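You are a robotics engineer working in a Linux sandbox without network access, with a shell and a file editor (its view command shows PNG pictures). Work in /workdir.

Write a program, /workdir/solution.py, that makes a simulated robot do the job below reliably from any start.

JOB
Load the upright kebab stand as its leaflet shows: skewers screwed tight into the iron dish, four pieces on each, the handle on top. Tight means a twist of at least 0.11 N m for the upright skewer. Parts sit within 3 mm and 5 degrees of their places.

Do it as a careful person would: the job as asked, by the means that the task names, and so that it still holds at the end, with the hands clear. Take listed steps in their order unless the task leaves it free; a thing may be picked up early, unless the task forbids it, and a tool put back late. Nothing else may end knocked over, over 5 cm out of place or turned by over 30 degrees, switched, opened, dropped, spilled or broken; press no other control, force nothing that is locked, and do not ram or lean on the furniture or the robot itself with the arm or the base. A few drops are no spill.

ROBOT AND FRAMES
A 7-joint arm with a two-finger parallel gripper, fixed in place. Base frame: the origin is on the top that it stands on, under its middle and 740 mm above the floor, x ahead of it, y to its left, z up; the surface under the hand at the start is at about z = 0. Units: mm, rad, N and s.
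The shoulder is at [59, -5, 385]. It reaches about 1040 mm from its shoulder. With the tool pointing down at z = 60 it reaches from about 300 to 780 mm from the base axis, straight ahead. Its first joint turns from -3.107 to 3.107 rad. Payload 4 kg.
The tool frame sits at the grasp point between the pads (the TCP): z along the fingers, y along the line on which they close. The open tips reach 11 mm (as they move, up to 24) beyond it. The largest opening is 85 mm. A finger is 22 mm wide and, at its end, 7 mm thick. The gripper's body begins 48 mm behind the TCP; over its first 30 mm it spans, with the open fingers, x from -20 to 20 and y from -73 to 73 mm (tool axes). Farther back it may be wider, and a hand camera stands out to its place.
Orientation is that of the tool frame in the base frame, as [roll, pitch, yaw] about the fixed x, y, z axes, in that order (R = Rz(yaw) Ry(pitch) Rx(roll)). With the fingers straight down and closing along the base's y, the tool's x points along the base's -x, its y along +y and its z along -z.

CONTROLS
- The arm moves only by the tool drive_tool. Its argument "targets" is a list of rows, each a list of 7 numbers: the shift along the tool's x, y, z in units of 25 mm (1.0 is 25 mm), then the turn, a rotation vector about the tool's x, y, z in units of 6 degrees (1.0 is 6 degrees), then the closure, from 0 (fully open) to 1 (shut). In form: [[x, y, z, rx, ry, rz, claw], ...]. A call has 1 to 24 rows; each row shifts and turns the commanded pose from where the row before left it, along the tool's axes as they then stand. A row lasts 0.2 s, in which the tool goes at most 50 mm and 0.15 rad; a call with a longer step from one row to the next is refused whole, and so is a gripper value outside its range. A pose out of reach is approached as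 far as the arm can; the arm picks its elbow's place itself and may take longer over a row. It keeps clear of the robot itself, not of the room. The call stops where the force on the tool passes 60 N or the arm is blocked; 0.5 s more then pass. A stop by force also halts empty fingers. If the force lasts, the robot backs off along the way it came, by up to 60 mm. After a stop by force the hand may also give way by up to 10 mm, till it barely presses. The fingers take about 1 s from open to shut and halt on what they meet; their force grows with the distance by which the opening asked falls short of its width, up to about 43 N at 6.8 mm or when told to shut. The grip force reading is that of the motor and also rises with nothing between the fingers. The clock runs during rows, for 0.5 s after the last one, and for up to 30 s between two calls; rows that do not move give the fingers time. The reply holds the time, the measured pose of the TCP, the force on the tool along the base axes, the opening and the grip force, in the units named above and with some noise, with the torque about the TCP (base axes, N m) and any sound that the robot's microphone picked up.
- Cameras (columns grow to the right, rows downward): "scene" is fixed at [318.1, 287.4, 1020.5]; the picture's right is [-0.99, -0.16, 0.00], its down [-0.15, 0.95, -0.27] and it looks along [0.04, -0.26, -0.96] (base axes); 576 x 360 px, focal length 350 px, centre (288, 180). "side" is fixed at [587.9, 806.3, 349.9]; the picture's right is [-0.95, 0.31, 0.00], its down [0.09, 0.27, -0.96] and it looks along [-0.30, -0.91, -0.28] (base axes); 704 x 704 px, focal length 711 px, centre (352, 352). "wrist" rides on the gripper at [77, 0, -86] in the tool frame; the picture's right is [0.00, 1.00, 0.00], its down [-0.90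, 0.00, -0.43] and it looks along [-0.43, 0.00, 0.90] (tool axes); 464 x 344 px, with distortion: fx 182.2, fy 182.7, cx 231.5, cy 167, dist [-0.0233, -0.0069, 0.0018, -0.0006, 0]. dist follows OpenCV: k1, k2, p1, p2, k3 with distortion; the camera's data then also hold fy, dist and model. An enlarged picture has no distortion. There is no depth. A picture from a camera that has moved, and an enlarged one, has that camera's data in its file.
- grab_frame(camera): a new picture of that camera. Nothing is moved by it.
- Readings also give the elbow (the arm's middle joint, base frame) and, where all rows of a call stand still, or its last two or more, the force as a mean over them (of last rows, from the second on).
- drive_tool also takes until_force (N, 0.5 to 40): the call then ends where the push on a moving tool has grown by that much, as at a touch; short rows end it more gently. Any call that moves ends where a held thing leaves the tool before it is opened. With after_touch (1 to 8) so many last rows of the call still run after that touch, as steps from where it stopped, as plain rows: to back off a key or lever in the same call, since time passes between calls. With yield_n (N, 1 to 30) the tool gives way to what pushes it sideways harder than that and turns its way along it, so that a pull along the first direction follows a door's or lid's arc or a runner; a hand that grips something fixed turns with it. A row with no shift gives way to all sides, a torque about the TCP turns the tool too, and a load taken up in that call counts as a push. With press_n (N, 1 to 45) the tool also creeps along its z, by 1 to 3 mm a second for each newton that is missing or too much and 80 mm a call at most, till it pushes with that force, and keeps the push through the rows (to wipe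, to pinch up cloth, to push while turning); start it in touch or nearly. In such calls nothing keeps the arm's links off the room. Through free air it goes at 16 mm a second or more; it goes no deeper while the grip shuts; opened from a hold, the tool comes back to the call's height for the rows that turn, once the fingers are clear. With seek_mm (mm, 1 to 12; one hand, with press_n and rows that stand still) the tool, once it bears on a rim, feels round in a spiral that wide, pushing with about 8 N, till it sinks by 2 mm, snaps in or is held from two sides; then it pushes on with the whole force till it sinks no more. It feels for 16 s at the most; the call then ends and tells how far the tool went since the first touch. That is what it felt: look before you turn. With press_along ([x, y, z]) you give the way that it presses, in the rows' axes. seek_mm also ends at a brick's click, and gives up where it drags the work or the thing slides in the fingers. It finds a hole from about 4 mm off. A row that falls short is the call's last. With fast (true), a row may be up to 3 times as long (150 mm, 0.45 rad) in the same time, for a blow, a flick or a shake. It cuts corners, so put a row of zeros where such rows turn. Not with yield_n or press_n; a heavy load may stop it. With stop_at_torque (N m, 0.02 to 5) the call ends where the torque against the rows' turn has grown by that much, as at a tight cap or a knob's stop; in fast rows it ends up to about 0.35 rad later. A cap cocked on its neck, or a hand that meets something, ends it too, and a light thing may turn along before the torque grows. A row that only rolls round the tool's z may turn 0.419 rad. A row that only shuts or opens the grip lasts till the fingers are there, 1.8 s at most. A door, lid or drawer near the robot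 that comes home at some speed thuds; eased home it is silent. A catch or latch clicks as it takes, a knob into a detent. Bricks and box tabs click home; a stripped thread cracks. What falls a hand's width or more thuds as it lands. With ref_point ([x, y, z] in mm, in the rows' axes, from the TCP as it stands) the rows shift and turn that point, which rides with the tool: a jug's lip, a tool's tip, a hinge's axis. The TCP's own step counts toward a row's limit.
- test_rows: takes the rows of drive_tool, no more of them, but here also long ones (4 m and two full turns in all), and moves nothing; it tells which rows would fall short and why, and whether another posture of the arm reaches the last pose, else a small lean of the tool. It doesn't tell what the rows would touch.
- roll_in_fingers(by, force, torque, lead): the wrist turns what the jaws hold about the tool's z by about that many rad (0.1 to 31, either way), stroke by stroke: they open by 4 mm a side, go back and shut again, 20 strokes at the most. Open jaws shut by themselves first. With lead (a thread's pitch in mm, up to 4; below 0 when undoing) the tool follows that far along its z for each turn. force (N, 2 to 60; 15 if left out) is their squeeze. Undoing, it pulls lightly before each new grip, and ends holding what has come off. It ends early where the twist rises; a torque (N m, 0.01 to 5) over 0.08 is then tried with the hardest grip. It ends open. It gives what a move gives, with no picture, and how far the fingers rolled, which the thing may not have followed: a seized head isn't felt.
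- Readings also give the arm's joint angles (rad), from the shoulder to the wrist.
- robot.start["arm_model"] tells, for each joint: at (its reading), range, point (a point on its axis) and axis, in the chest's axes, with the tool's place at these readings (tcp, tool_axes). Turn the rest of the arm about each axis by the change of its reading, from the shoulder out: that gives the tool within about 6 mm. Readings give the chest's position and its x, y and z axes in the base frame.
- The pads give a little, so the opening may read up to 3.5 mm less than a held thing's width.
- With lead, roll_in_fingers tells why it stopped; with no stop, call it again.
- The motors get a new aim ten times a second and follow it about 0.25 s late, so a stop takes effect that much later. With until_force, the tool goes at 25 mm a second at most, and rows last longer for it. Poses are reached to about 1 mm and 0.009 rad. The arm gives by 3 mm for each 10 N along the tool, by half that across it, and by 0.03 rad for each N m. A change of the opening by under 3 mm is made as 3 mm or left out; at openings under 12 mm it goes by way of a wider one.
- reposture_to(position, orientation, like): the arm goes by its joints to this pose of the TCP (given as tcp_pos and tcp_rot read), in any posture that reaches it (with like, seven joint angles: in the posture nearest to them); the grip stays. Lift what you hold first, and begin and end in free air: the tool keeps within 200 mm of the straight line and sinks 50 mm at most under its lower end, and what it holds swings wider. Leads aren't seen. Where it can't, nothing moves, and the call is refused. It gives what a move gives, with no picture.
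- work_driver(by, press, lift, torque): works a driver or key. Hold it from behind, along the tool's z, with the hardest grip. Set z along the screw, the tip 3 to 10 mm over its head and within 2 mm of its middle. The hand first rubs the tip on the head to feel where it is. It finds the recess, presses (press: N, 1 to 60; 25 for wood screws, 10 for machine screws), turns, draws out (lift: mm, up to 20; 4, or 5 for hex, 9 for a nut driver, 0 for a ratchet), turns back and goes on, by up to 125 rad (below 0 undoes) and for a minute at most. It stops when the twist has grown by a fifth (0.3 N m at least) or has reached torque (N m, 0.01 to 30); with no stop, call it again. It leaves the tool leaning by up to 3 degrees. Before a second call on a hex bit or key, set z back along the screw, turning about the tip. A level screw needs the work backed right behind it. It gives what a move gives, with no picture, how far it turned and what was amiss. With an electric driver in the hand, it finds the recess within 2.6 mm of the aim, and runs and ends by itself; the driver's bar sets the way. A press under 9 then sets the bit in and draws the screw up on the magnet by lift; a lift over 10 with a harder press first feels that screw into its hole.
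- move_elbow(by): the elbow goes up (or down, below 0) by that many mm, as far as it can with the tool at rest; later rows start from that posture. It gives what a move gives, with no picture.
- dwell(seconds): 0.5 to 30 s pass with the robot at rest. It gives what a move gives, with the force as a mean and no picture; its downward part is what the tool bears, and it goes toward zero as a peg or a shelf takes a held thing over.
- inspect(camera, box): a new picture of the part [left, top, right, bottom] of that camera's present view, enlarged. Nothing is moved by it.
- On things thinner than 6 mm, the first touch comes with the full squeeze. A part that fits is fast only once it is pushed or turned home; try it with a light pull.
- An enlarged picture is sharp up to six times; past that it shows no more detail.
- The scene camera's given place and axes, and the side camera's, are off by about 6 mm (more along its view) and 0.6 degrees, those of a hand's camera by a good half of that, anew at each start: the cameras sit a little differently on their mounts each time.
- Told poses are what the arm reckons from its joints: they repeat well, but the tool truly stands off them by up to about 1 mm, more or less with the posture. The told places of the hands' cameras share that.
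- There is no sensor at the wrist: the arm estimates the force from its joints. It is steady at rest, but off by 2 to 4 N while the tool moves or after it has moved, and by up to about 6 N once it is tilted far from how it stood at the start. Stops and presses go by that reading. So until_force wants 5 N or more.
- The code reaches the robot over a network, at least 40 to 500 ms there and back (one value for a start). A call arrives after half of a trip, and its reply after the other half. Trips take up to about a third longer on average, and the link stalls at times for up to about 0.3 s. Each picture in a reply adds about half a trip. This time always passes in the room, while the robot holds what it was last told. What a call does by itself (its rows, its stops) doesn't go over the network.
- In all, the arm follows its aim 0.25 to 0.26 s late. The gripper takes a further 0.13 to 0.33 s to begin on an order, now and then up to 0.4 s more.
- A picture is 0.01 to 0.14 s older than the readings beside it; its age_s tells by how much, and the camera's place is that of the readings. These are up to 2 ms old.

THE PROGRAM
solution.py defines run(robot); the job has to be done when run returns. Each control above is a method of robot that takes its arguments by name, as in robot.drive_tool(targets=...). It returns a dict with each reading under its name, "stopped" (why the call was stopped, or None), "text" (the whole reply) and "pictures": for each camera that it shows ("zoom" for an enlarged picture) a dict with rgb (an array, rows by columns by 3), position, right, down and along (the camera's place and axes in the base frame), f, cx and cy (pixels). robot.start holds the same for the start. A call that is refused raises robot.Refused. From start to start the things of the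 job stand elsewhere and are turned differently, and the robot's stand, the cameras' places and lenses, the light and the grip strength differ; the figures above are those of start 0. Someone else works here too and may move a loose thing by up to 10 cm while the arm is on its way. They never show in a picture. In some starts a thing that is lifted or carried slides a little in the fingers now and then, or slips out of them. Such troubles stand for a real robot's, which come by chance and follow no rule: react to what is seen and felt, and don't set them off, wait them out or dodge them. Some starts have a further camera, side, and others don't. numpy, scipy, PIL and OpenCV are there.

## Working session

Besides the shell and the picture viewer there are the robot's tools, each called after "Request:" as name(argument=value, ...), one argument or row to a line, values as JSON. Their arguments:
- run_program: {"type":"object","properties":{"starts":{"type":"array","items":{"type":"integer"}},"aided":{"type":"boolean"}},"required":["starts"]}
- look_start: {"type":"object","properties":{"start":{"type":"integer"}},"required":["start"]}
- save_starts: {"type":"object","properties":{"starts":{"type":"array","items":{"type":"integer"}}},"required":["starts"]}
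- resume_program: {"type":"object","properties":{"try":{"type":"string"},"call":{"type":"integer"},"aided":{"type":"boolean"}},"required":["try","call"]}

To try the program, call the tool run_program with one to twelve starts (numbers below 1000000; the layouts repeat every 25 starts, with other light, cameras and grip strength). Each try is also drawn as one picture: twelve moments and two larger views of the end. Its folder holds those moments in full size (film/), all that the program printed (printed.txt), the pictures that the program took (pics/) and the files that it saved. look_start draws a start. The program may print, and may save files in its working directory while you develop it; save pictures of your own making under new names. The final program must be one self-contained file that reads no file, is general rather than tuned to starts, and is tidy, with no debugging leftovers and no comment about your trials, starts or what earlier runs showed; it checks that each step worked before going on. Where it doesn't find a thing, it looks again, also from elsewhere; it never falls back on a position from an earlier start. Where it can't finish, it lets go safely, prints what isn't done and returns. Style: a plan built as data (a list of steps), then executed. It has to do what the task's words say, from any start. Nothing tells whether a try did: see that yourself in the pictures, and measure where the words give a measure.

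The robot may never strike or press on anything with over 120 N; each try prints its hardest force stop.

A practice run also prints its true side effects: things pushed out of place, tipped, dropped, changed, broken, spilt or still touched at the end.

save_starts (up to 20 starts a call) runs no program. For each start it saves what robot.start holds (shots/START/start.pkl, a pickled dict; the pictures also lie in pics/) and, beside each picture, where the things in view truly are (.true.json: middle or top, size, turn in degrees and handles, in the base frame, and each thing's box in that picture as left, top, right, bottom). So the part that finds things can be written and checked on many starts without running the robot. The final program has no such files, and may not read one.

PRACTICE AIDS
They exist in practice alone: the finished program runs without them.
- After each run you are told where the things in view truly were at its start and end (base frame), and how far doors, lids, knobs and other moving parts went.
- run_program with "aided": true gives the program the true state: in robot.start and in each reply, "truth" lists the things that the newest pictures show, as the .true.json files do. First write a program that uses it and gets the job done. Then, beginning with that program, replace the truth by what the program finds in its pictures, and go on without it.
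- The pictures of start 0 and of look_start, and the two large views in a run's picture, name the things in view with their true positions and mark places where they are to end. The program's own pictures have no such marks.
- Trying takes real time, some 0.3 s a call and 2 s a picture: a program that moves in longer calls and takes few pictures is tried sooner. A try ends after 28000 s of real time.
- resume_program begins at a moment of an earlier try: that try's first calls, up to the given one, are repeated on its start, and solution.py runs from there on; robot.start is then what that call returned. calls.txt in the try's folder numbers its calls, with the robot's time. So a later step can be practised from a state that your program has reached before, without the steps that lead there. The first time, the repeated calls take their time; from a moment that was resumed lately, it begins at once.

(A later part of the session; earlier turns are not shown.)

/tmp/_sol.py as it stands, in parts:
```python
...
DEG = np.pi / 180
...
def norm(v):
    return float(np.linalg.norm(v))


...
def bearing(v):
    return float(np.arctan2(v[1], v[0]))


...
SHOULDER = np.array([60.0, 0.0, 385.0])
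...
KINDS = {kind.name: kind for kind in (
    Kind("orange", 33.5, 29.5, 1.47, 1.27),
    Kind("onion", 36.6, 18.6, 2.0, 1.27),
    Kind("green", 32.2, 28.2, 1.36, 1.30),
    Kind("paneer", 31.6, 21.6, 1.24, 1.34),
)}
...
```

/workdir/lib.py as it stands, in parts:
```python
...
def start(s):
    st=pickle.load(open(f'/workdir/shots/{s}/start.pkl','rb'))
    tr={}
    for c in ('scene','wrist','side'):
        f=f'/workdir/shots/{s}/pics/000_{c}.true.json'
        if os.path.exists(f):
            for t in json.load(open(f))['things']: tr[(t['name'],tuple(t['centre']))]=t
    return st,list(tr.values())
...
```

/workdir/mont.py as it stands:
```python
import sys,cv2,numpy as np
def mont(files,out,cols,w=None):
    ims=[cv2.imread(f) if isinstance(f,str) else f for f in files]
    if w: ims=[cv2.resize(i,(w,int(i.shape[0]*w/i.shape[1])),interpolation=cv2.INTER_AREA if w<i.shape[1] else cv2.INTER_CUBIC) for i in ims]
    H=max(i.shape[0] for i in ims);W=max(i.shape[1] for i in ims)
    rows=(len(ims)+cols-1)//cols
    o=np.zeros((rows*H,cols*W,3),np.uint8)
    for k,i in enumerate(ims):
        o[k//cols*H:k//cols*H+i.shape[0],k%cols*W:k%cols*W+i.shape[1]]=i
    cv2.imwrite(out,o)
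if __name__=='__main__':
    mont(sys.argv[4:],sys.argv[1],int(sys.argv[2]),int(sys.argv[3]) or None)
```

```bash
cd /workdir && cat src/s5_map.py src/s6_piece.py && cat ex/c1.py && cat lib.py build.py
```

```text
# --------------------------------------------------------------------------
# The rough map: what a wide picture tells
# --------------------------------------------------------------------------

SLATE_SIZE = np.array([264.0, 211.0, 12.0])
RACK_SIZE = np.array([210.0, 68.0, 14.0])
RACK_PITCH = 70.0
LEAFLET_WIDTH, LEAFLET_HEIGHT, LEAFLET_LEAN = 420.0, 305.0, 30.5 * DEG
WORK_REACH = 950.0

# Least and greatest tones of each colour, against those of the counter.
COLOURS = {
    "orange": ((-3, 0.40, 0.30), (3, 3, 3)),
    "onion": ((-3, 0.11, -3), (3, 3, 0.10)),
    "green": ((-3, -3, 0.24), (3, -0.04, 3)),
    "paneer": ((0.10, -0.03, 0.07), (3, 0.14, 0.36)),
    "cream": ((-3, -0.03, 0.065), (3, 0.14, 0.40)),
    "wood": ((-0.15, 0.12, 0.25), (3, 0.42, 3)),
    "knob": ((-3, 0.14, 0.15), (0.0, 0.45, 0.62)),
    "plain": ((-3, -0.09, -0.12), (0.25, 0.09, 0.12)),
}


def likeness(relative_tones, colour):
    """From 0 to 1, how well each pixel has the colour."""
    low, high = COLOURS[colour]
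    inside = np.minimum(relative_tones - np.float32(low), np.float32(high) - relative_tones)
    return np.nan_to_num(np.clip(inside / np.float32([0.16, 0.06, 0.08]) + 0.5, 0, 1).min(-1))


def counter_tones(view, dish):
    """The tones of the counter, as seen round the dish."""
    ring = np.vstack([circle(radius, 60, dish.p[:2])[0] for radius in (97, 105, 115)])
    return np.nanmedian(view.at(flat(ring, 0)), 0)


def ring_mean(image, cell, inner, outer):
    steps = np.arange(-int(outer / cell), int(outer / cell) + 1) * cell
    radii = np.hypot(*np.meshgrid(steps, steps))
    kernel = ((radii >= inner) & (radii <= outer)).astype(np.float32)
    return cv2.filter2D(image, -1, kernel / kernel.sum(), borderType=cv2.BORDER_CONSTANT)


def spot_dish(view):
    chart = Chart(view, at_height(SHOULDER, 15), WORK_REACH, 3.0)
    for _, pose in chart.match(chart.edges([1, 0, 0], 0.02), circle(86, 90), [0.0], 0.7):
        inside, outside = (view.at(pose(flat(circle(radius)[0], 10)))[:, 0] for radius in (70, 102))
        if np.mean(inside < outside - 0.2) > 0.6:
            return pose
    return None


def spot_slate(view, dish):
    chart = Chart(view, at_height(dish.p, SLATE_SIZE[2] / 2), 550, 5.0)
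    found = chart.match(chart.edges([1, 0, 0], 0.012), rectangle(SLATE_SIZE, 6), np.arange(0, 180, 1.5) * DEG, 0.6)
    return next((pose for _, pose in found if norm((pose.p - SHOULDER)[:2]) > 200), None)


def spot_rack(view, dish):
    chart = Chart(view, at_height(dish.p, RACK_SIZE[2] / 2), 500, 4.0)
    found = chart.match(chart.edges([0, 0, -1], 0.015), rectangle(RACK_SIZE, 6), np.arange(0, 180, 2) * DEG, 0.65)
    return found[0][1] if found else None


def leaflet_face(leaflet):
    """The frame of the leaning sheet: x along its lower edge, y up the sheet."""
    return leaflet @ Pose(R=rot([np.pi / 2 - LEAFLET_LEAN, 0, 0]))


def spot_leaflet(view, dish):
    """The middle of the leaflet's lower edge, with y pointing to its back."""
    chart = Chart(view, at_height(dish.p, 0), 700, 5.0)
    half = LEAFLET_WIDTH / 2
    edge = polygon([[-half, 25], [-half, 0], [half, 0], [half, 25]], 5, closed=False)
    border, outward = polygon([[-half, 110], [-half, 0], [half, 0], [half, 110]], 8, closed=False)
    sheet = np.stack(np.meshgrid(np.arange(-180, 180, 6.0), np.arange(10, 120, 6.0)), -1).reshape(-1, 2)
    base, paper = counter_tones(view, dish), np.array([1.0, 0.0, 1.5])
    best = (0.75, None)
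    for _, pose in chart.match(chart.edges(-paper, 0.008), edge, np.arange(0, 360, 1.5) * DEG, 0.5):
        face = leaflet_face(pose)
        inside, outside = (view.at(face(flat(border + step * outward, 0))) - base for step in (-13, 12))
        usual = np.median(np.nan_to_num(inside), 0)
        printed = np.mean(view.at(face(flat(sheet, 0)))[:, 0] < base[0] + usual[0] - 0.4)
        score = np.mean(np.clip(np.nan_to_num((inside - outside) @ paper) / 0.15, -1, 1))
        if -450 < pose.local(dish.p)[1] < -80 and usual[1] < 0.12 and 0.08 < printed < 0.4 and score > best[0]:
            best = (score, pose)
    return best[1]


def spot_blobs(view, base, colour, centre, reach, radius=16.0):
    """Scores and places of the patches of this colour that stand alone on a plain ground, the best first."""
    chart = Chart(view, centre, reach, 2.0)
    like = likeness(chart.tones - base, colour)
    ground = ring_mean(likeness(chart.tones - base, "plain"), 2.0, 1.6 * radius, 2.1 * radius)
    score = (ring_mean(like, 2.0, 0.35 * radius, radius) - ring_mean(like, 2.0, 1.5 * radius, 1.9 * radius)) * ground
    return chart.peaks(blur(score, 1.5), 0.1, int(radius))


# --------------------------------------------------------------------------
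# Measuring a piece of food from its silhouettes and its hole
# --------------------------------------------------------------------------


class Kind:
    """A rounded block with a hole along z. The powers run from 1 (sharp) to 2 (round)."""

    def __init__(self, name, width, height, corner_power, edge_power):
        self.name, self.width, self.height = name, width, height
        self.corner_power, self.edge_power = corner_power, edge_power
        self.square = corner_power < 2

    def extent(self, directions):
        """How far the block reaches from its middle along these directions."""
        n, p, q = np.abs(directions), self.corner_power, self.edge_power
        level = self.width / 2 * (n[..., 0] ** p + n[..., 1] ** p) ** (1 / p)
        return (level ** q + (self.height / 2 * n[..., 2]) ** q) ** (1 / q)


KINDS = {kind.name: kind for kind in (
    Kind("orange", 33.5, 29.5, 1.47, 1.27),
    Kind("onion", 36.6, 18.6, 2.0, 1.27),
    Kind("green", 32.2, 28.2, 1.36, 1.30),
    Kind("paneer", 31.6, 21.6, 1.24, 1.34),
)}


class Sighting:
    """One close view of a piece: the planes that touch its silhouette, and where it shows a dark hole."""

    def __init__(self, view, kind, near, base):
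        self.view, self.normals = view, np.zeros((0, 3))
        scale = view.scale(near)
        pixels = np.moveaxis(np.indices(view.rgb.shape[1::-1]), 0, -1).swapaxes(0, 1)
        radii = np.linalg.norm(np.cross(view.rays(pixels), near - view.pose.p), axis=-1)
        relative = blur(view.tones, 0.25 * scale) - base
        like = likeness(relative, kind.name)
        if kind.name == "paneer":
            ground = np.percentile(relative[(radii > 28) & (radii < 36)][:, 0], 70)
            like = np.maximum(likeness(relative, "cream"), (relative[..., 0] > ground + 0.2) & (radii < 20))
        disc = cv2.getStructuringElement(cv2.MORPH_ELLIPSE, (int(1.2 * scale) * 2 + 1,) * 2)
        mask = ndimage.binary_fill_holes((like > 0.5) & (radii < 30)).astype(np.uint8)
        labels = cv2.connectedComponents(cv2.morphologyEx(mask, cv2.MORPH_OPEN, disc))[1]
        inner = labels[(radii < 15) & (labels > 0)]
        self.area = 0.0
        if len(inner) == 0:
            return
        hull = cv2.convexHull(cv2.findNonZero((labels == np.bincount(inner).argmax()).astype(np.uint8)))
        self.area = cv2.contourArea(hull) / scale ** 2
        outward = circle(1, 36)[1]
        touch = hull[(hull[:, 0] @ outward.T).argmax(0), 0] + 0.5 * outward
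        self.normals = unit(np.cross(view.rays(touch - outward @ [[0, 1], [-1, 0]] * 20), view.rays(touch)))
        self.normals *= np.sign((self.normals * (view.rays(touch + outward) - view.rays(touch))).sum(1))[:, None]
        self.hull = hull
        inside = cv2.fillConvexPoly(np.zeros(mask.shape, np.float32), hull, 1.0)
        light = np.log(view.smooth.max(-1) + 12)
        cover = ring_mean(inside, 1 / scale, 5.5, 8)
        dip = ring_mean(light * inside, 1 / scale, 5.5, 8) / np.maximum(cover, 0.01) - ring_mean(light, 1 / scale, 0, 3.2)
        self.dip = (dip * (cover > 0.8) * inside).astype(np.float32)


@functools.lru_cache(maxsize=None)
def orientations(square):
    """Rotations that cover the ways in which a piece can lie."""
    found = []
    for tilt in np.arange(0, 91, 7.5) * DEG:
        count = max(1, round(48 * np.sin(tilt)))
        for way, turn in itertools.product(np.arange(count) * 2 * np.pi / count, range(0, 90 if square else 1, 6)):
            found.append(rot(heading(way) * tilt) @ spin(turn * DEG))
    return np.array(found)


def likeliest(kind, sightings, axes):
    """Of these orientations, the pose that suits the sightings best, its misfit, and how clearly its hole shows."""
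    normals = np.vstack([s.normals for s in sightings])
    wanted = np.concatenate([s.normals @ s.view.pose.p for s in sightings]) - kind.extent(normals @ axes)
    weights = np.ones_like(wanted)
    for _ in range(4):
        weighted = weights[:, None] * normals.T
        centres = np.linalg.solve(weighted @ normals, weighted @ wanted[..., None])[..., 0]
        misses = wanted - centres @ normals.T
        weights = 1 / (1 + misses ** 2)
    misfit = np.log1p(misses ** 2).mean(1)
    shown, evidence = np.zeros(len(axes)), np.zeros(len(axes))
    for s in sightings:
        facing = (axes[:, :, 2] * unit(s.view.pose.p - centres)).sum(1)
        mouths = centres + axes[:, :, 2] * np.sign(facing)[:, None] * (kind.height / 2 - 0.5)
        dips = np.maximum(np.nan_to_num(sample(s.dip, s.view.project(mouths))), 0) / max(s.dip.max(), 0.8)
        trust = np.clip((np.abs(facing) - 0.4) / 0.3, 0, 1)
        evidence += dips * np.clip(np.abs(facing) / 0.4, 0, 1) - 0.25 * trust
        shown = np.maximum(shown, dips * trust)
    best = np.argmin(misfit - evidence / len(sightings))
    return Pose(centres[best], axes[best]), misfit[best], shown[best]


def piece_pose(kind, sightings):
    rough = likeliest(kind, sightings, orientations(kind.square))[0]
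    turns = np.array(list(itertools.product(np.arange(-7.5, 8, 1.5) * DEG, repeat=3)))
    return likeliest(kind, sightings, rough.R @ Rotation.from_rotvec(turns).as_matrix())
import pickle
def run(robot):
    tr=list(robot.start['truth']); solids=list(ROBOT_SOLIDS)+[block(Pose(),[-2000,-2000,-100],[2000,2000,0])]
    arm=Arm(robot,lambda:solids); cam=Cameras(robot,arm); log=[]
    def keep(tag,v,truth=None):
        log.append(dict(tag=tag,truth=truth,pic=dict(rgb=v.rgb,position=v.told.p,right=v.told.R[:,0],down=v.told.R[:,1],along=v.told.R[:,2],f=v.focal,cx=v.centre[0]+.5,cy=v.centre[1]+.5),p=arm.pose.p,R=arm.pose.R,w=arm.opening,q=arm.joints)); return v
    b=bearing(arm.pose.p-SHOULDER); le=None
    d=[t for t in tr if 'dish' in t['name']][0]; dish=Pose([*d['centre'][:2],0])
    try:
        for db in (0,50,-50):
            a=b+db*DEG
            arm.travel(Pose(at_height(SHOULDER,380)+heading(a)*400,hand_axes(a,-15*DEG)))
            for v in (keep('vantage',cam.wide()),keep('scene',cam.scene())):
                le=le or spot_leaflet(v,dish)
            r=robot.grab_frame(camera='scene')['truth']
            tr+= [t for t in r if not any(t['centre']==u['centre'] for u in tr)]
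        print('leaflet',le.local(dish.p))
        solids+=[block(leaflet_face(le),[-210,0,-150],[210,305,0],15),block(le,[-2000,185,0],[2000,400,2000],15)]
        for t in tr:
            if 'skewer' in t['name']: solids.append(post(Pose([*t['centre'][:2],0]),80,0,146))
            else: solids.append(post(Pose([*t['centre'][:2],0]),t['size'][0]*.6,0,t['foot_top_z'][1]))
        def look(point,depth,twist):
            out=bearing(point-SHOULDER)
            for extra in (0,25,50,90,130):
              for lean in (0,10,-10,20,-20,30,-30,40,-40):
                pose=hand_at(point,rot(heading(out+np.pi/2)*lean*DEG)@hand_axes(out+twist*DEG),depth+extra)
                if reachable(pose) and clearance([pose],arm.balls(),solids)[0]>8:
                    try: arm.travel(pose); return True
                    except Trouble as e: print('trouble',e,point,twist,lean); return False
            print('no view',point,twist)
        for depth,tw in ((110,-135),(110,-45),(110,45),(110,135),(240,135),(240,-45)):
            if look(dish.p+[0,0,15],depth,tw): keep('dish',cam.close(dish.p+[0,0,15],98),d)
        for w in (7,30):
            arm.grip(w); keep('fingers',cam.close(arm.pose([0,0,5]),30))
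        arm.grip(85)
        for t in tr:
            c=np.array(t['centre'],float)
            if 'skewer' in t['name']:
                for tw in (-45,45):
                    if look(c,110,tw):
                        keep('skewer',cam.close([c-[0,0,60],c+[0,0,60]],20),t); keep('nut',cam.close(c-[0,0,58],20),t); keep('tip',cam.close(c+[0,0,52],20),t)
            elif 'handle' in t['name']:
                for tw in (-45,45):
                    if look(c,80,tw): keep('handle',cam.close(c,68),t)
        sg=1
        for t in sorted(tr,key=lambda t:bearing(np.array(t['centre'])-SHOULDER)):
            c=np.array(t['centre'],float)
            if t['name'].split()[0] in COLOURS:
                for k,tw in enumerate((-120,0,120)[::sg]):
                    if look(c,65,tw):
                        if k==0: keep('near',cam.wide(),t)
                        keep('piece',cam.close(c,36),t)
                sg=-sg
    finally:
        pickle.dump(dict(log=log,truth=tr,leaflet=le and (le.p,le.R),start={k:v for k,v in robot.start.items()}),open('data.pkl','wb'))
        print('t',arm.reply['t'],len(log))
import sys,pickle,json,glob,time,os
sys.path.insert(0,'/workdir')
from build import source
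open('/tmp/_sol.py','w').write(source())
exec(compile(source(),'/tmp/_sol.py','exec'))
from mont import mont
np.set_printoptions(precision=2,suppress=True,linewidth=170)
def start(s):
    st=pickle.load(open(f'/workdir/shots/{s}/start.pkl','rb'))
    tr={}
    for c in ('scene','wrist','side'):
        f=f'/workdir/shots/{s}/pics/000_{c}.true.json'
        if os.path.exists(f):
            for t in json.load(open(f))['things']: tr[(t['name'],tuple(t['centre']))]=t
    return st,list(tr.values())
def bgr(v): return np.ascontiguousarray(v.rgb[...,::-1])
def dots(im,px,col=(0,255,255),r=1,k=1):
    for p in np.asarray(px).reshape(-1,2):
        if np.all(np.abs(p)<1e4): cv2.circle(im,tuple(np.round(((p+.5)*k-.5)*16).astype(int).tolist()),int(r*16),col,-1,cv2.LINE_AA,4)
def label(im,t,at=(4,16),col=(0,255,255),s=.5): cv2.putText(im,str(t),at,0,s,col,1,cv2.LINE_AA)
STARTS=sorted(int(d) for d in os.listdir('/workdir/shots'))
DATA={int(d.split('start')[1]):d for d in sorted(glob.glob('/workdir/runs/01[34]_start*'))}
def data(s): return pickle.load(open(DATA[s]+'/data.pkl','rb'))
def views(D,tag,mount=Pose()):
    out=[]
    for e in D['log']:
        if e['tag']==tag:
            v=View(e['pic'],mount); v.hand=Pose(e['p'],e['R']); v.blinds=finger_solids(v.hand,e['w']); v.truth=e['truth']; v.w=e['w']; v.q=e['q']; out.append(v)
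    return out

def overlay(model,pose,v,k=2,im=None,col=(0,0,255)):
    im=cv2.resize(bgr(v),None,fx=k,fy=k,interpolation=cv2.INTER_CUBIC) if im is None else im
    pts,n=outline(model,pose,v,6); dots(im,v.project(pose(pts)),col,.9,k); return im
import glob,sys
def source(extra=()):
    return ''.join(open(f).read() for f in sorted(glob.glob('/workdir/src/s*.py')))+''.join('\n\n'+open(f).read() for f in extra)
if __name__=='__main__':
    open('/workdir/solution.py','w').write(source(sys.argv[1:]))
```

```bash
cd /workdir && for f in t5.py t8.py t9.py t12.py t3.py; do echo "## $f"; cat $f; done; ls runs | tail -30; ls ex start0/pics
```

```text
## t5.py
from lib import *
def dishmodel(d):
    rim=Turned([(d['rb'],0),(d['ro'],d['h'])],[(d['ro'],d['h']),(d['ri'],d['h']),(d['rf'],d['hf'])],bore=d['ri']-1.5)
    m=[rim]
    for k in range(3):
        at=heading(k*120*DEG)*d['R']
        m+=[Turned([(d['br'],d['hf']),(d['br'],d['bh'])],[(d['br'],d['bh'])],[(d['hf'],d['bh'])],at=at),Turned([(d['sr'],d['bh']),(d['sr'],d['sh'])],[(d['st'],d['sh'])],[(d['bh'],d['sh'])],at=at)]
    return m
d0=dict(rb=80,ro=86,h=20,ri=81,rf=77,hf=6,R=48,br=11.5,bh=18,sr=3,sh=27,st=2.5)
if __name__=='__main__':
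  ims=[]
  for s in (0,16):
    D=data(s); vs=views(D,'dish'); t=vs[0].truth
    p=Pose([*t['centre'][:2],0],spin((t['yaw']+90)*DEG)); m=dishmodel(d0)
    t0=time.time(); p2,sup=fit(m,p,vs,spread(10,.3,.1,5),14,spread(4,4,.5,.5)); print(time.time()-t0,sup,p2.p,p.p,vs[0].mount.p,rotvec(vs[0].mount.R)/DEG)
    ims.append(overlay(m,p2,vs[0]))
  mont(ims,'v/a.png',2)
## t8.py
from dims import *
M=pickle.load(open('mounts.pkl','rb'))
def skewer(d):
    return [Turned([(d['nr'],0),(d['nr'],d['nh'])],[(d['nt'],d['nh'])],[(0,d['nh'])]),
      Turned([(d['rr'],d['nh']),(d['rr'],d['sh']),(d['pr'],d['sh']+.01),(d['pr'],d['ch']),(0,d['ch']+2)],[(d['sr'],d['sh']),(d['cr'],d['ch'])],[(d['nh'],d['sh']),(d['sh']+.1,d['ch'])])]
ds=dict(nr=13.7,nt=13.0,nh=16,rr=3.4,sr=3.3,sh=112,pr=2,cr=2,ch=130)
def handle(d):
    m=[Turned([(d['kr']-1,d['kl']),(d['kr'],d['kl']+5),(d['kr'],d['kh']-4),(d['kr']-4,d['kh'])],[],[(d['kl']+5,d['kh']-4)])]
    for k in range(3):
        m.append(Turned([(d['er'],0),(d['er'],d['eh'])],[(d['er'],d['eh']),(d['hr'],d['eh'])],bore=d['hr']-.2,at=heading(k*120*DEG)*d['R']))
    return m
dh=dict(kr=13,kl=8,kh=32,er=8.2,eh=7,hr=2.65,R=47)
if __name__=='__main__':
  sets=[];hs=[];ims=[]
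  for s in DATA:
    D=data(s); mount=Pose().nudged(M[s])
    a,b,c=(views(D,t,mount) for t in ('skewer','nut','tip'))
    for i in (0,2):
        if len(a)<4: continue
        t=a[i].truth; p=Pose([*t['centre'][:2],14]); vs=a[i:i+2]+b[i:i+2]+c[i:i+2]
        q=search(skewer(ds),[p.shifted([11,-7,0])],a[i],20,1.); 
        p2,sup=fit(skewer(ds),q,vs[:2],spread(3,.5,.3,.01),6); p2,sup=fit(skewer(ds),p2,vs,spread(3,.5,.3,.01),6); print(s,q.p-p.p,p2.p-p.p,round(sup,2),end=' | ')
        sets.append(dict(pose=p2,views=vs))
    vs=views(D,'handle',mount); t=vs[0].truth; p=Pose([*t['centre'][:2],0],spin((t['yaw']+90)*DEG))
    p2,sup=fit(handle(dh),p,vs,spread(3,.5,.3,3),8); print(p2.p-p.p,round(wrap(p2.yaw-p.yaw)/DEG,1),round(sup,2)); hs.append(dict(pose=p2,views=vs))
  d=joint(skewer,ds,list(ds),sets,spread(3,.2,.2,.01),None,(6,4,3,2,2))
  d2=joint(handle,dh,['kr','er','eh','hr','R'],hs,spread(3,.2,.1,3),None,(6,4,3,2,2))
  for S in (sets[0],sets[9]):
    ims+=[overlay(skewer(d),S['pose'].nudged(S['c']),S['views'][i]) for i in (2,5)]
  ims+=[overlay(handle(d2),S['pose'].nudged(S['c']),S['views'][0]) for S in hs[:2]]
  mont(ims,'v/a.png',3,640)
## t9.py
from dims import *
M=pickle.load(open('mounts.pkl','rb'))
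def handle(d):
    m=[Turned([(11,0),(11,9),(13,12),(13,27),(10,32)])]
    for k in range(3):
        R=spin(k*120*DEG)
        m.append(Turned([(d['er'],0),(d['er'],d['eh'])],[(d['er'],d['eh']),(d['hr'],d['eh'])],bore=d['hr']-.2,at=R@[d['R'],0,0]))
        m+=[Ridge(R@[16,y*d['aw'],d['ah']],R@[37,y*d['aw'],d['ah']]) for y in (-1,1)]
    return m
dh=dict(er=8.2,eh=7,hr=2.65,R=47,aw=3.5,ah=6.5)
hs=[];ims=[]
for s in DATA:
    D=data(s); mount=Pose().nudged(M[s])
    vs=views(D,'handle',mount); t=vs[0].truth; p=Pose([*t['centre'][:2],0],spin((t['yaw']+90)*DEG))
    t0=time.time(); q=search(handle(dh),[p.turned(spin(a*DEG),p.p) for a in range(-59,60,3)],vs[0],26,2.); t0=time.time()-t0
    p2,sup=fit(handle(dh),q,vs,spread(3,.5,.3,3),8); print(s,p.local(p2.p),round(wrap(p2.yaw-p.yaw,120*DEG)/DEG,1),round(sup,2),round(t0,1)); hs.append(dict(pose=p2,views=vs))
d2=joint(handle,dh,list(dh),hs,spread(3,.2,.1,3),None,(6,4,3,2,2))
mont([overlay(handle(d2),S['pose'].nudged(S['c']),S['views'][1]) for S in hs[:3]],'v/a.png',3,640)
ims=[]
for s in (0,102,110,3):
    vs=views(data(s),'piece')
    for i in range(0,len(vs),3):
        if vs[i].truth['tilt']>5 or (s==0 and i<12):
            for v in vs[i:i+3]:
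                im=bgr(v)[:,58:-58].copy(); label(im,f"{s} {v.truth['tilt']}",s=.9,at=(4,26)); ims.append(im)
print(len(ims)); mont(ims,'v/b.png',9,210)
## t12.py
from dims import *
M=pickle.load(open('mounts.pkl','rb'))
def rect(d):
    x,y,z=d['L']/2,d['W']/2,d['z']; m=[]
    for s in (-1,1):
        m+=[Ridge([a*(x-8),s*y,z],[b*(x-8),s*y,z]) for a,b in((-1,0),(0,1))]+[Ridge([s*x,a*(y-8),z],[s*x,b*(y-8),z]) for a,b in((-1,0),(0,1))]
    return m
sets=[];ims=[]
for s in DATA:
    D=data(s); mount=Pose().nudged(M[s]); t=views(D,'dish')[0].truth; dish=Pose([*t['centre'][:2],0])
    sl=None;lid=[]
    for v in views(D,'scene')+views(D,'vantage',mount):
        sl=sl or spot_slate(v,dish)
    for v in views(D,'scene')[:2]:
        ch=Chart(v,at_height(sl.p,10),600,3.)
        for r in (129,132,135,138,141,144):
            f=ch.match(ch.edges([1,0,0],.015),circle(r,90),[0.],.3,False); lid+=[(round(a,2),r,sl.local(p.p)[:2].round()) for a,p in f[:1]]
    print(s,sorted(lid,key=lambda x:-x[0])[:2])
    vs=[v for v in views(D,'near',mount)]; d=dict(L=262,W=210,z=10)
    q=max(((fit(rect(d),search(rect(d),[sl],v,24,2.),vs,spread(5,.1,.1,2),8)) for v in vs[:3]),key=lambda x:x[1]); sets.append(dict(pose=q[0],views=vs))
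d=joint(rect,d,list(d),sets,spread(3,.1,.1,1),None,(4,3,2,2))
D=data(102)
ims=[overlay(rect(d),sets[k]['pose'].nudged(sets[k]['c']),sets[k]['views'][i]) for k,i in ((2,10),(7,5))]
mont(ims,'v/a.png',2,800)
## t3.py
from lib import *
def one(s):
    st,tr=start(s); v=View(st['pictures']['scene']); out=f'{s}: '
    d=[t for t in tr if 'dish' in t['name']][0]; im=bgr(v)
    dish=spot_dish(v)
    if dish is None or norm(dish.p[:2]-d['centre'][:2])>30: out+='NO DISH '; dish=Pose([*d['centre'][:2],0])
    off=dish.p[:2]-d['centre'][:2]
    base=counter_tones(v,dish)
    def draw(pose,pts,z,col):
        if pose is not None: dots(im,v.project(pose(np.c_[pts,np.full(len(pts),z)])),col,1.2)
    draw(dish,circle(86)[0],15,(0,255,0))
    sl=spot_slate(v,dish); draw(sl,rectangle(SLATE_SIZE,15)[0],12,(255,255,0))
    ra=spot_rack(v,dish); draw(ra,rectangle(RACK_SIZE,15)[0],14,(255,0,0))
    le=spot_leaflet(v,dish)
    if le is not None:
        pts=rectangle(np.array([420,297.]),15)[0]+[0,148.5]
        dots(im,v.project(le(np.c_[pts[:,0],pts[:,1]*.5,pts[:,1]*.866])),(0,0,255),1.2)
        out+=f'leaf {le.local(dish.p)[:2].round()} '
    for n,p in (('slate',sl),('rack',ra),('leaflet',le)):
        if p is None: out+='NO '+n+' '
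    for k,n,r in () and (('orange','orange',16),('onion','onion',17),('green','green',16),('paneer','paneer',15),('knob','three',13)):
        T=np.array([t['centre'][:2] for t in tr if t['name'].startswith(n)])+off
        bl=spot_blobs(v,base,k,at_height(dish.p,22),560,r)
        good=[sc for sc,p in bl if np.linalg.norm(T-p[:2],axis=1).min()<22]; bad=[(sc,p) for sc,p in bl if np.linalg.norm(T-p[:2],axis=1).min()>=22]
        if len(good)!=len(T) or min(good)<.35 or (bad and bad[0][0]>.2): out+=f'{k} {np.round(good,2)} bad {[round(b[0],2) for b in bad[:2]]} '
        for sc,p in bad[:2]:
            if sc>.2: dots(im,v.project(p),(255,0,255),3)
    label(im,s); print(out,end='| ',flush=True); return im
if __name__=='__main__':
    from multiprocessing import Pool
    cv2.setNumThreads(1)
    ss=[int(a) for a in sys.argv[1:]] or STARTS
    with Pool(2) as P: ims=P.map(one,ss)
    pickle.dump(dict(zip(ss,ims)),open('/tmp/ims.pkl','wb'))
003_start0
004_start0
005_start0
006_start2
006_start26
006_start28
007_start0
007_start25
007_start50
007_start75
008_start0
009_start50
010_start0
013_start0
014_start1
014_start102
014_start110
014_start122
014_start16
014_start3
014_start7
014_start9
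ex:
base.py
c1.py
e1.py
e2.py
e3.py
e4.py
e5.py
e6.py
e7.py

start0/pics:
000_scene.json
000_scene.png
000_side.json
000_side.png
000_wrist.json
000_wrist.png
```

View /workdir/start0/pics/000_side.png

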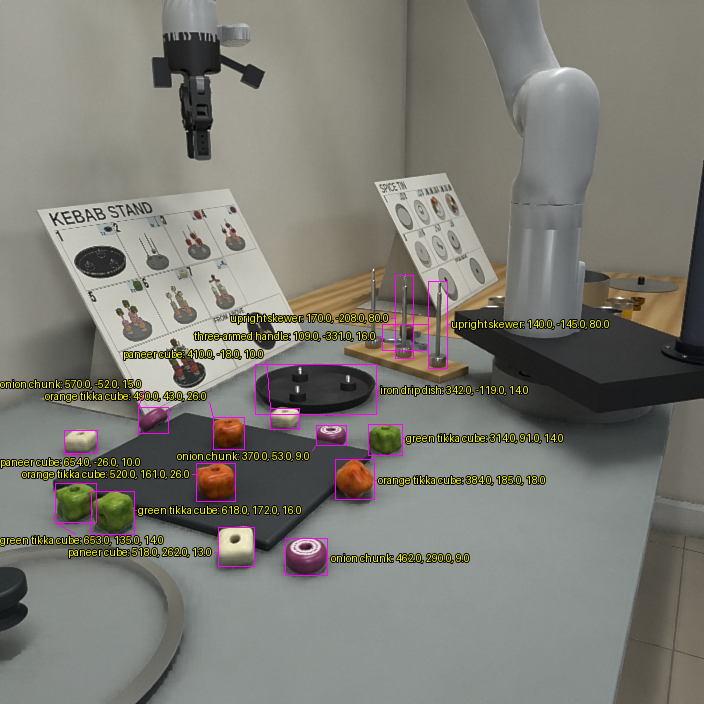

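View /workdir/start0/pics/000_scene.png

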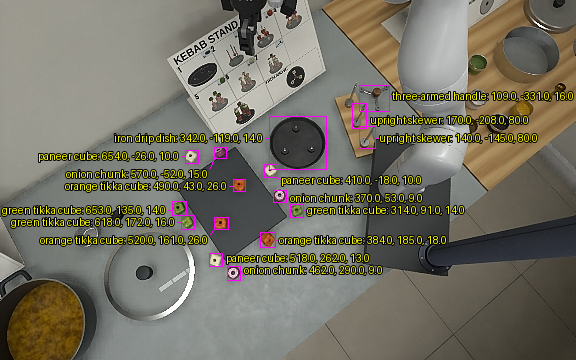

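```bash
cd /workdir && cat ex/base.py | head -60; echo ------; cat ex/e5.py | head -80; echo -----; ls -t v | head -40; head -c 1500 truths.txt
```

```text
import numpy as np, pickle, cv2
from scipy.spatial.transform import Rotation as Rot
np.set_printoptions(precision=2,suppress=True,linewidth=170)
UP=np.array([0,0,1.])
def unit(v): v=np.asarray(v,float); return v/np.linalg.norm(v)
def rot(v): return Rot.from_rotvec(v).as_matrix()
def rotvec(R): return Rot.from_matrix(R).as_rotvec()
def down(az,tilt=0.):
    """camera side of the tool toward azimuth az; tilt>0 leans the wrist away from the camera side"""
    x=np.array([np.cos(az),np.sin(az),0]);z=-UP
    return np.c_[x,np.cross(z,x),z]@rot([0,tilt,0])
CAM=np.array([77,0,-86.])
class Arm:
    def __init__(s,robot):
        s.r=robot; s.take(robot.start); s.cp,s.cR=s.p.copy(),s.R.copy(); s.claw=max(0,min(1,1-s.last['width']/85.2)); s.log=[]
    def take(s,r,tag=None):
        s.last=r; s.p=np.array(r['tcp_pos']); s.R=Rot.from_euler('xyz',r['tcp_rot']).as_matrix(); s.q=np.array(r['joint angles'])
        if tag:
            known=('t','tcp_pos','tcp_rot','contact_force','wrist_torque','width','grasp_force','joint angles','elbow','chest position','chest axes','pictures','text','truth',"joints allow a turn about the tool's z of")
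            print(tag,'t',r['t'],'p',r['tcp_pos'],'dp',s.p-s.cp,'dR',np.degrees(rotvec(s.R@s.cR.T)),'F',r['contact_force'],'T',r['wrist_torque'],'w',r['width'],r['grasp_force'],{k:v for k,v in r.items() if k not in known and v is not None})
        return r
    def sync(s): s.cp,s.cR=s.p.copy(),s.R.copy()
    def rows(s,p,R,step=40,turn=0.13):
        w=rotvec(s.cR.T@R); n=int(max(1,np.ceil(np.linalg.norm(p-s.cp)/step),np.ceil(np.linalg.norm(w)/turn)))
        out=[];pp,RR=s.cp,s.cR
        for i in range(1,n+1):
            pn=s.cp+(p-s.cp)*i/n; Rn=s.cR@rot(w*i/n)
            out.append([*(RR.T@(pn-pp)/25),*(np.degrees(rotvec(RR.T@Rn))/6),s.claw]); pp,RR=pn,Rn
        return [[float(x) for x in r] for r in out]
    def go(s,p,R=None,tag='go',step=40,still=2,**kw):
        p=np.array(p,float); R=s.cR if R is None else R
        rows=s.rows(p,R,step)+[[0,0,0,0,0,0,s.claw]]*still
        s.cp,s.cR=p,R
        for i in range(0,len(rows),24):
            r=s.take(s.r.drive_tool(targets=rows[i:i+24],**kw),tag)
            if r['stopped']: s.sync(); break
        return r
    def grip(s,w,tag='grip'):
        s.claw=float(np.clip(1-w/85,0,1)); return s.take(s.r.drive_tool(targets=[[0,0,0,0,0,0,s.claw]]*3),tag)
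    def zoom(s,P,size,camera='wrist'):
        c=s.r.start['pictures'].get(camera) or s.r.grab_frame(camera=camera)['pictures'][camera]
        if camera=='wrist':
            q=s.R.T@(np.array(P)-s.p)-CAM
            x,y,z=q[1],q@[-.9022,0,-.4313],q@[-.4313,0,.9022]
        else:
            q=np.array(P)-c['position']; x,y,z=q@c['right'],q@c['down'],q@c['along']
        u,v=c['cx']+c['f']*x/z,c['cy']+c['f']*y/z; h=c['f']*size/2/z
        H,W=c['rgb'].shape[:2]
        box=[int(max(0,u-h)),int(max(0,v-h)),int(min(W,u+h)),int(min(H,v+h))]
        z=s.r.inspect(camera=camera,box=box)
        s.log.append(dict(pic=z['pictures']['zoom'],p=s.p,R=s.R,q=s.q,w=s.last['width'],truth=z.get('truth'),camera=camera))
        return z
def show(r,name):
    for t in r.get('truth') or []:
        if name in t['name']: print('   truth',t['name'],t['centre'],t['yaw'],t['tilt'],t['foot_top_z'])
------
def run(robot):
    a=Arm(robot)
    def go(*x,**k): return a.go(*x,tag=None,**k)
    go([450,-100,330],down(np.radians(-100)));go([420,100,260],down(np.radians(-14)))
    go([420,150,200]); a.grip(0,None)
    a.zoom(a.p+[0,0,110],330,'side'); a.zoom(a.p+[0,0,260],600,'side')
    go([420,150,200],down(np.radians(76))); a.zoom(a.p+[0,0,110],330,'side')
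    a.grip(45,None); a.zoom(a.p+[0,0,110],330,'side')
    a.grip(85,None); a.zoom(a.p+[0,0,110],330,'side')
    for w in (85,60,45,30,15):
        a.grip(w,None); a.zoom(a.p,130)
    pickle.dump(a.log,open('log.pkl','wb'))
-----
a.png
b.png
sc.png
sc2.png
sc1.png
sc0.png
== start 0 [471.7, -239.6, 334.5] [3.142, 0.0, -3.142] ['scene', 'wrist', 'side'] [ 318.1  287.4 1020.5] 350.5 [0.1, 0.1, 384.9]
   green tikka cu [314, 91, 14] [31, 31, 27] -62 tilt 0 [0, 27] 
   green tikka cu [618, 172, 16] [31, 31, 27] 133 tilt 90 [0, 31] 
   green tikka cu [653, 135, 14] [31, 31, 27] -146 tilt 0 [0, 27] 
   iron drip dish [342, -119, 14] [172, 172, 27] -46 tilt 0 [0, 27] 
   onion chunk [370, 53, 9] [36, 36, 18] 140 tilt 0 [0, 18] 
   onion chunk [462, 290, 9] [36, 36, 18] -140 tilt 0 [0, 18] 
   onion chunk [570, -52, 15] [36, 36, 18] -29 tilt 45 [-6, 37] 
   orange tikka c [384, 185, 18] [32, 32, 28] -115 tilt 45 [-4, 39] 
   orange tikka c [490, 43, 26] [32, 32, 28] -87 tilt 0 [12, 40] 
   orange tikka c [520, 161, 26] [32, 32, 28] -168 tilt 0 [12, 40] 
   paneer cube [410, -18, 10] [30, 30, 20] 52 tilt 0 [0, 20] 
   paneer cube [518, 262, 13] [30, 30, 20] 170 tilt 18 [-2, 28] 
   paneer cube [654, -26, 10] [30, 30, 20] -23 tilt 0 [0, 20] 
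   three-armed ha [109, -331, 16] [97, 86, 32] 135 tilt 0 [0, 32] 
   upright skewer [140, -145, 80] [28, 27, 132] -155 tilt 0 [14, 146] 
   upright skewer [170, -208, 80] [28, 27, 132] -155 tilt 0 [14, 146] 
== start 1 [508.2, 114.3, 256.1] [-3.142, 0.0, 3.142] ['scene', 'wrist', 'side'] [ 235.7 -463.8 1063.1] 439.1 [-0.0, -0.0, 384.9]
   green tikka cu [262, 47, 14] [31, 31, 27] 44 tilt 0 [0, 27] 
   green tikka cu [331, 136, 16] [31, 31, 27] 45 tilt 90 [0, 31] 
   green tikka cu [444, 55, 26] [31, 31, 27] -108 ti
```

```bash
cd /workdir && python -c "
from lib import *
for s in range(25):
    st,tr=start(s)
    d=[t for t in tr if 'dish' in t['name']][0]; c=np.array(d['centre'])
    sk=[t['centre'][:2] for t in tr if 'skewer' in t['name']]
    h=[t['centre'][:2] for t in tr if 'handle' in t['name']]
    ps=[t for t in tr if t['name'].split()[0] in KINDS]
    r=[norm(np.array(t['centre'][:2])-SHOULDER[:2]) for t in ps]
    P=np.array([t['centre'][:2] for t in ps]); D=np.linalg.norm(P[:,None]-P,axis=-1)+np.eye(len(P))*999
    print(s,'dish r',round(norm(c[:2]-SHOULDER[:2])),'b',round(bearing(c-SHOULDER)/DEG),'sk',[round(norm(np.array(k)-SHOULDER[:2])) for k in sk],'h',[round(norm(np.array(k)-SHOULDER[:2])) for k in h],'n',len(ps),round(min(r)),round(max(r)),'gap',round(D.min()),'dd',round(np.linalg.norm(P-c[:2],axis=1).min()),'tilt',[(t['name'][:2],round(t['tilt'])) for t in ps if t['tilt']>3])
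"
```

```text
0 dish r 306 b -23 sk [166, 235] h [335] n 12 270 608 gap 51 dd 122 tilt [('or', 45), ('on', 45), ('gr', 90), ('pa', 18)]
1 dish r 570 b -11 sk [698, 683] h [863] n 12 207 497 gap 59 dd 152 tilt [('gr', 90)]
2 dish r 452 b -13 sk [559, 586] h [774] n 12 107 554 gap 78 dd 122 tilt [('on', 45), ('gr', 45)]
3 dish r 352 b 41 sk [165, 235] h [298] n 12 353 714 gap 61 dd 152 tilt [('on', 29), ('gr', 18)]
4 dish r 349 b -51 sk [198, 263] h [406] n 12 300 683 gap 60 dd 142 tilt [('gr', 90)]
5 dish r 266 b -53 sk [175, 245] h [325] n 12 248 622 gap 63 dd 139 tilt [('on', 35), ('on', 37), ('gr', 24)]
6 dish r 621 b -61 sk [712, 730] h [796] n 12 249 576 gap 61 dd 138 tilt [('or', 16), ('pa', 45)]
7 dish r 337 b -50 sk [232, 300] h [209] n 12 288 732 gap 64 dd 155 tilt [('gr', 90)]
8 dish r 355 b 2 sk [216, 284] h [188] n 12 346 666 gap 57 dd 141 tilt []
9 dish r 321 b -49 sk [167, 237] h [336] n 12 304 683 gap 67 dd 131 tilt [('or', 90), ('gr', 90)]
10 dish r 260 b 42 sk [195, 265] h [234] n 12 322 694 gap 61 dd 176 tilt [('gr', 45)]
11 dish r 323 b -1 sk [244, 312] h [359] n 12 337 717 gap 55 dd 145 tilt []
12 dish r 340 b 42 sk [182, 251] h [187] n 12 365 657 gap 55 dd 131 tilt []
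13 dish r 302 b 48 sk [218, 288] h [251] n 12 315 705 gap 65 dd 162 tilt []
14 dish r 326 b -60 sk [202, 273] h [431] n 12 298 720 gap 60 dd 146 tilt [('or', 16), ('pa', 44)]
15 dish r 259 b -20 sk [197, 246] h [368] n 12 230 662 gap 74 dd 133 tilt [('or', 90), ('gr', 90), ('pa', 46)]
16 dish r 244 b -61 sk [191, 257] h [363] n 12 312 645 gap 56 dd 156 tilt []
17 dish r 305 b -67 sk [182, 252] h [510] n 12 281 659 gap 70 dd 139 tilt [('pa', 14)]
18 dish r 338 b 3 sk [201, 261] h [199] n 12 407 716 gap 67 dd 145 tilt [('or', 22)]
19 dish r 280 b -37 sk [187, 256] h [297] n 12 290 700 gap 60 dd 127 tilt [('pa', 41)]
20 dish r 333 b -46 sk [189, 258] h [285] n 12 449 737 gap 65 dd 185 tilt [('or', 90)]
21 dish r 545 b -20 sk [668, 694] h [880] n 12 211 592 gap 66 dd 142 tilt [('pa', 21)]
22 dish r 580 b 37 sk [683, 684] h [879] n 12 196 527 gap 51 dd 160 tilt []
23 dish r 298 b -56 sk [182, 246] h [459] n 12 290 624 gap 62 dd 143 tilt [('gr', 19), ('pa', 45)]
24 dish r 304 b -45 sk [187, 255] h [290] n 12 304 661 gap 59 dd 140 tilt [('or', 90)]
```

```bash
cd /workdir && for f in e3 e4 e6; do echo "## $f"; cat ex/$f.py; done; cut -c1-260 runs/009_start50/printed.txt | head -50
```

```text
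## e3
def run(robot):
    a=Arm(robot)
    a.grip(0); a.grip(0)
    print(a.last['width'],a.last['grasp_force'])
    if abs(a.p[0]-464)<2:
        for box in ([345,130,405,170],[265,92,325,132],[290,68,350,108],[345,85,405,125]):
            robot.inspect(camera='scene',box=box)
## e4
def run(robot):
    a=Arm(robot)
    def go(*x,**k): return a.go(*x,tag=None,**k)
    tr=robot.start['truth']
    a.grip(0,None); empty=a.last['grasp_force']
    sk=np.array([170,-208,146.]); stud=np.array([342+48*np.cos(np.radians(44)),-119+48*np.sin(np.radians(44)),27])
    go([a.p[0],a.p[1],340])
    go([330,-150,320],down(np.radians(-100 if a.q[6]<0 else 60)))
    go([300,-200,300],down(np.radians(0)))
    go(sk+[0,0,60]); a.grip(30,None)
    go(sk+[0,0,-22],step=20); a.grip(0,None); full=a.last['grasp_force']
    go(a.cp+[0,0,50],step=15); go(stud+[0,0,110+25]); go(a.cp,down(np.radians(70)));go(a.cp,down(np.radians(130)))
    go(stud+[0,0,110+3],step=10)
    go(stud+[0,0,110-12],step=2,until_force=8,still=0)
    z0=a.p[2]
    def turn(ang,n,lead=1,**k):
        rows=[[0,0,lead*ang/n/6.283/25,0,0,np.degrees(ang/n)/6,a.claw]]*n+[[0,0,0,0,0,0,a.claw]]*2
        return a.take(robot.drive_tool(targets=rows,**k))
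    log=[]
    for k in range(4):
        for j in range(5):
            r=turn(1.0,5); log.append(round(r['wrist_torque'][2],2))
        log.append('|')
        a.grip(20,None); turn(-5.0,14,0); log.append(('open',a.last['wrist_torque'][2])); a.grip(0,None); log.append(('shut',a.last['wrist_torque'][2]))
    a.grip(20,None)
    for j in range(2): r=turn(0.5,4,0); log.append(('free',r['wrist_torque'][2]))
    r=robot.roll_in_fingers(by=2.0,force=20,torque=0.16,lead=1.0)
    print('empty',empty,'full',full,'z',z0,a.p[2],log,r['stopped'])
## e6
def run(robot):
    a=Arm(robot)
    def go(*x,**k): return a.go(*x,tag=None,**k)
    def tr():
        r=robot.grab_frame(camera='side')
        return [(t['centre'],t['yaw'],t['tilt']) for t in r['truth'] if ('skewer' in t['name'] and t['centre'][0]>250) or 'dish' in t['name']]
    S=np.array([a.p[0],a.p[1],26.]); print(S,a.q,a.last['width'])
    a.grip(38,None); go(a.p+[0,0,120])
    az=np.radians(70); th=np.radians(-37)
    go(a.cp,down(az)); R=down(az,th); go(S+[0,0,170]-R[:,2]*13.5,R)
    a.go(S-R[:,2]*13.5,step=10,until_force=10,still=0)
    a.zoom(S+[0,0,50],250,'side'); a.zoom(S,70)
    print(tr())
    def Tz(): r=a.take(robot.dwell(seconds=1)); return r['wrist_torque'][2], r['mean force'], r['wrist_torque'], r.get('sound') or r.get('heard')
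    for k in range(3):
        t0=Tz(); a.grip(0,None); print('shut',a.last['width'],a.last['grasp_force'],t0,Tz())
        for j in range(3):
            az-=np.radians(5); R=down(az,th); r=go(S-R[:,2]*13.5,R); print('  turn',Tz()[:2],tr(),[k for k in r if 'sound' in k or 'hear' in k],r['stopped'])
        t0=Tz(); a.grip(38,None); print('open',t0,Tz(),tr())
    print(a.last['text'])
[376.2 -84.4  26. ] [-0.55  0.61 -0.37  2.24  0.59  0.38 -1.06] 13.0
go t 149.5 p [378.5, -78.2, 36.9] dp [-0.48 -1.43  0.12] dR [-0.28 -0.22  0.01] F [2.3, 1.6, 0.4] T [0.05, 0.81, -0.17] w 38.2 0.2 {}
[([343.0, -117.0, 14.0], -46.0, 0), ([377.0, -85.0, 84.0], -4.0, 0)]
shut 26.6 20.8 (-0.15, [2.32, 1.55, 0.4], [0.06, 0.82, -0.15], None) (-0.2, [3.92, 0.34, 0.88], [0.09, 0.69, -0.2], None)
  turn (-0.11, [4.22, 0.26, 1.72]) [([343.0, -117.0, 14.0], -46.0, 0), ([377.0, -84.0, 84.0], -8.0, 0)] [] None
  turn (-0.14, [1.66, 0.18, 1.33]) [([343.0, -117.0, 14.0], -46.0, 0), ([377.0, -84.0, 84.0], -13.0, 0)] [] None
  turn (-0.1, [1.73, 1.32, 0.1]) [([343.0, -117.0, 14.0], -46.0, 0), ([377.0, -84.0, 84.0], -17.0, 0)] [] None
open (-0.09, [1.67, 1.3, 0.11], [0.14, 0.61, -0.09], None) (-0.06, [1.54, 1.37, 0.02], [0.14, 0.6, -0.06], None) [([343.0, -117.0, 14.0], -46.0, 0), ([377.0, -84.0, 84.0], -17.0, 0)]
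shut 26.3 20.8 (-0.06, [1.51, 1.39, 0.0], [0.14, 0.6, -0.06], None) (-0.09, [1.57, 1.39, 0.03], [0.11, 0.61, -0.09], None)
  turn (-0.03, [1.85, 1.82, 0.66]) [([343.0, -117.0, 14.0], -46.0, 0), ([377.0, -84.0, 84.0], -22.0, 0)] [] None
  turn (0.05, [1.02, 1.67, 0.34]) [([343.0, -117.0, 14.0], -46.0, 0), ([377.0, -84.0, 84.0], -26.0, 0)] [] None
  turn (0.14, [4.26, 0.31, 1.1]) [([342.0, -116.0, 14.0], -48.0, 0), ([377.0, -85.0, 84.0], -28.0, 0)] [] None
open (0.1, [4.97, 0.28, 1.11], [0.09, 0.5, 0.1], None) (-0.18, [0.96, 1.22, 1.24], [0.12, 0.46, -0.18], None) [([342.0, -116.0, 14.0], -48.0, 0), ([377.0, -85.0, 84.0], -28.0, 0)]
shut 27.4 21.1 (-0.19, [0.95, 1.25, 1.24], [0.13, 0.47, -0.19], None) (-0.16, [2.86, -0.91, 1.72], [0.17, 0.46, -0.16], None)
  turn (0.19, [3.71, 2.85, 0.89]) [([341.0, -115.0, 14.0], -50.0, 0), ([377.0, -84.0, 84.0], -30.0, 0)] [] None
  turn (0.26, [-0.19, 2.09, 0.95]) [([341.0, -115.0, 14.0], -50.0, 0), ([377.0, -85.0, 84.0], -31.0, 0)] [] None
  turn (0.1, [2.26, 0.89, 1.35]) [([341.0, -115.0, 14.0], -50.0, 0), ([378.0, -85.0, 84.0], -31.0, 0)] [] None
open (0.09, [2.58, 0.79, 1.36], [0.06, 0.35, 0.09], None) (-0.01, [0.16, 1.2, 0.9], [-0.1, 0.33, -0.01], None) [([341.0, -115.0, 14.0], -50.0, 0), ([378.0, -85.0, 84.0], -31.0, 0)]
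t: 210.8
tcp_pos: [383.5, -81.9, 37.3]
tcp_rot: [3.14, 0.651, 0.434]
contact_force: [0.2, 1.2, 0.9]
mean force: [0.16, 1.2, 0.9]
wrist_torque: [-0.1, 0.33, -0.01]
width: 38.2
grasp_force: 0.1
joint angles: [-0.354, 1.213, -0.569, 1.641, 0.805, 1.25, -0.23]
elbow: [426.0, -142.1, 534.9]
chest position: [-0.1, -0.0, 384.8]
chest axes: [[1.0, 0.0, 0.0], [0.0, 1.0, 0.0], [0.0, 0.0, 1.0]]
```

```bash
cd /workdir && ls runs | head -5; for d in runs/00[1236]*; do echo $d $(ls $d/pics | grep png | tr '\n' ' '); done; cat ex/e1.py | head -30
```

```text
003_start0
004_start0
005_start0
006_start2
006_start26
runs/003_start0 000_scene.png 000_side.png 000_wrist.png 001_zoom.png 002_zoom.png 003_zoom.png 004_zoom.png 005_zoom.png 006_zoom.png 007_zoom.png 008_zoom.png 009_zoom.png 010_zoom.png 011_zoom.png 012_zoom.png 013_zoom.png 014_zoom.png 015_zoom.png 016_wrist.png
runs/006_start2 000_scene.png 000_side.png 000_wrist.png 003_zoom.png 004_zoom.png 005_zoom.png 007_zoom.png
runs/006_start26 000_scene.png 000_side.png 000_wrist.png
runs/006_start28 000_scene.png 000_side.png 000_wrist.png
def run(robot):
    a=Arm(robot)
    print(type(robot.start.get('truth')))
    sk=np.array([170,-208,146.]); stud=np.array([342+48*np.cos(np.radians(164)),-119+48*np.sin(np.radians(164)),27])
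    R=down(np.radians(200))
    a.go([300,-200,300],R)
    a.go(sk+[0,0,60]);print(a.q)
    show(a.zoom(sk,50),'skewer'); a.zoom(sk-[0,0,120],70); a.zoom(sk,300,'side')
    a.grip(30)
    a.go(sk+[0,0,-22],step=20)
    a.zoom(sk,50); a.zoom(sk,200,'side')
    a.grip(0); a.zoom(sk,50); a.zoom(sk,200,'side')
    a.go(a.cp+[0,0,50],step=15)
    show(a.zoom(a.p-[0,0,105],60),'skewer'); show(a.zoom(a.p-[0,0,50],200,'side'),'skewer')
    a.go(stud+[0,0,110+25])
    a.zoom(stud+[0,0,15],70); show(a.zoom(stud+[0,0,15],100,'side'),'skewer')
    a.go(stud+[0,0,110+3],step=10)
    a.go(stud+[0,0,110-12],step=2,until_force=8,still=0)
    a.zoom(stud+[0,0,5],70); show(a.zoom(stud+[0,0,15],100,'side'),'skewer')
    a.take(robot.dwell(seconds=1),'dwell')
    pickle.dump(a.log,open('log.pkl','wb'))
```

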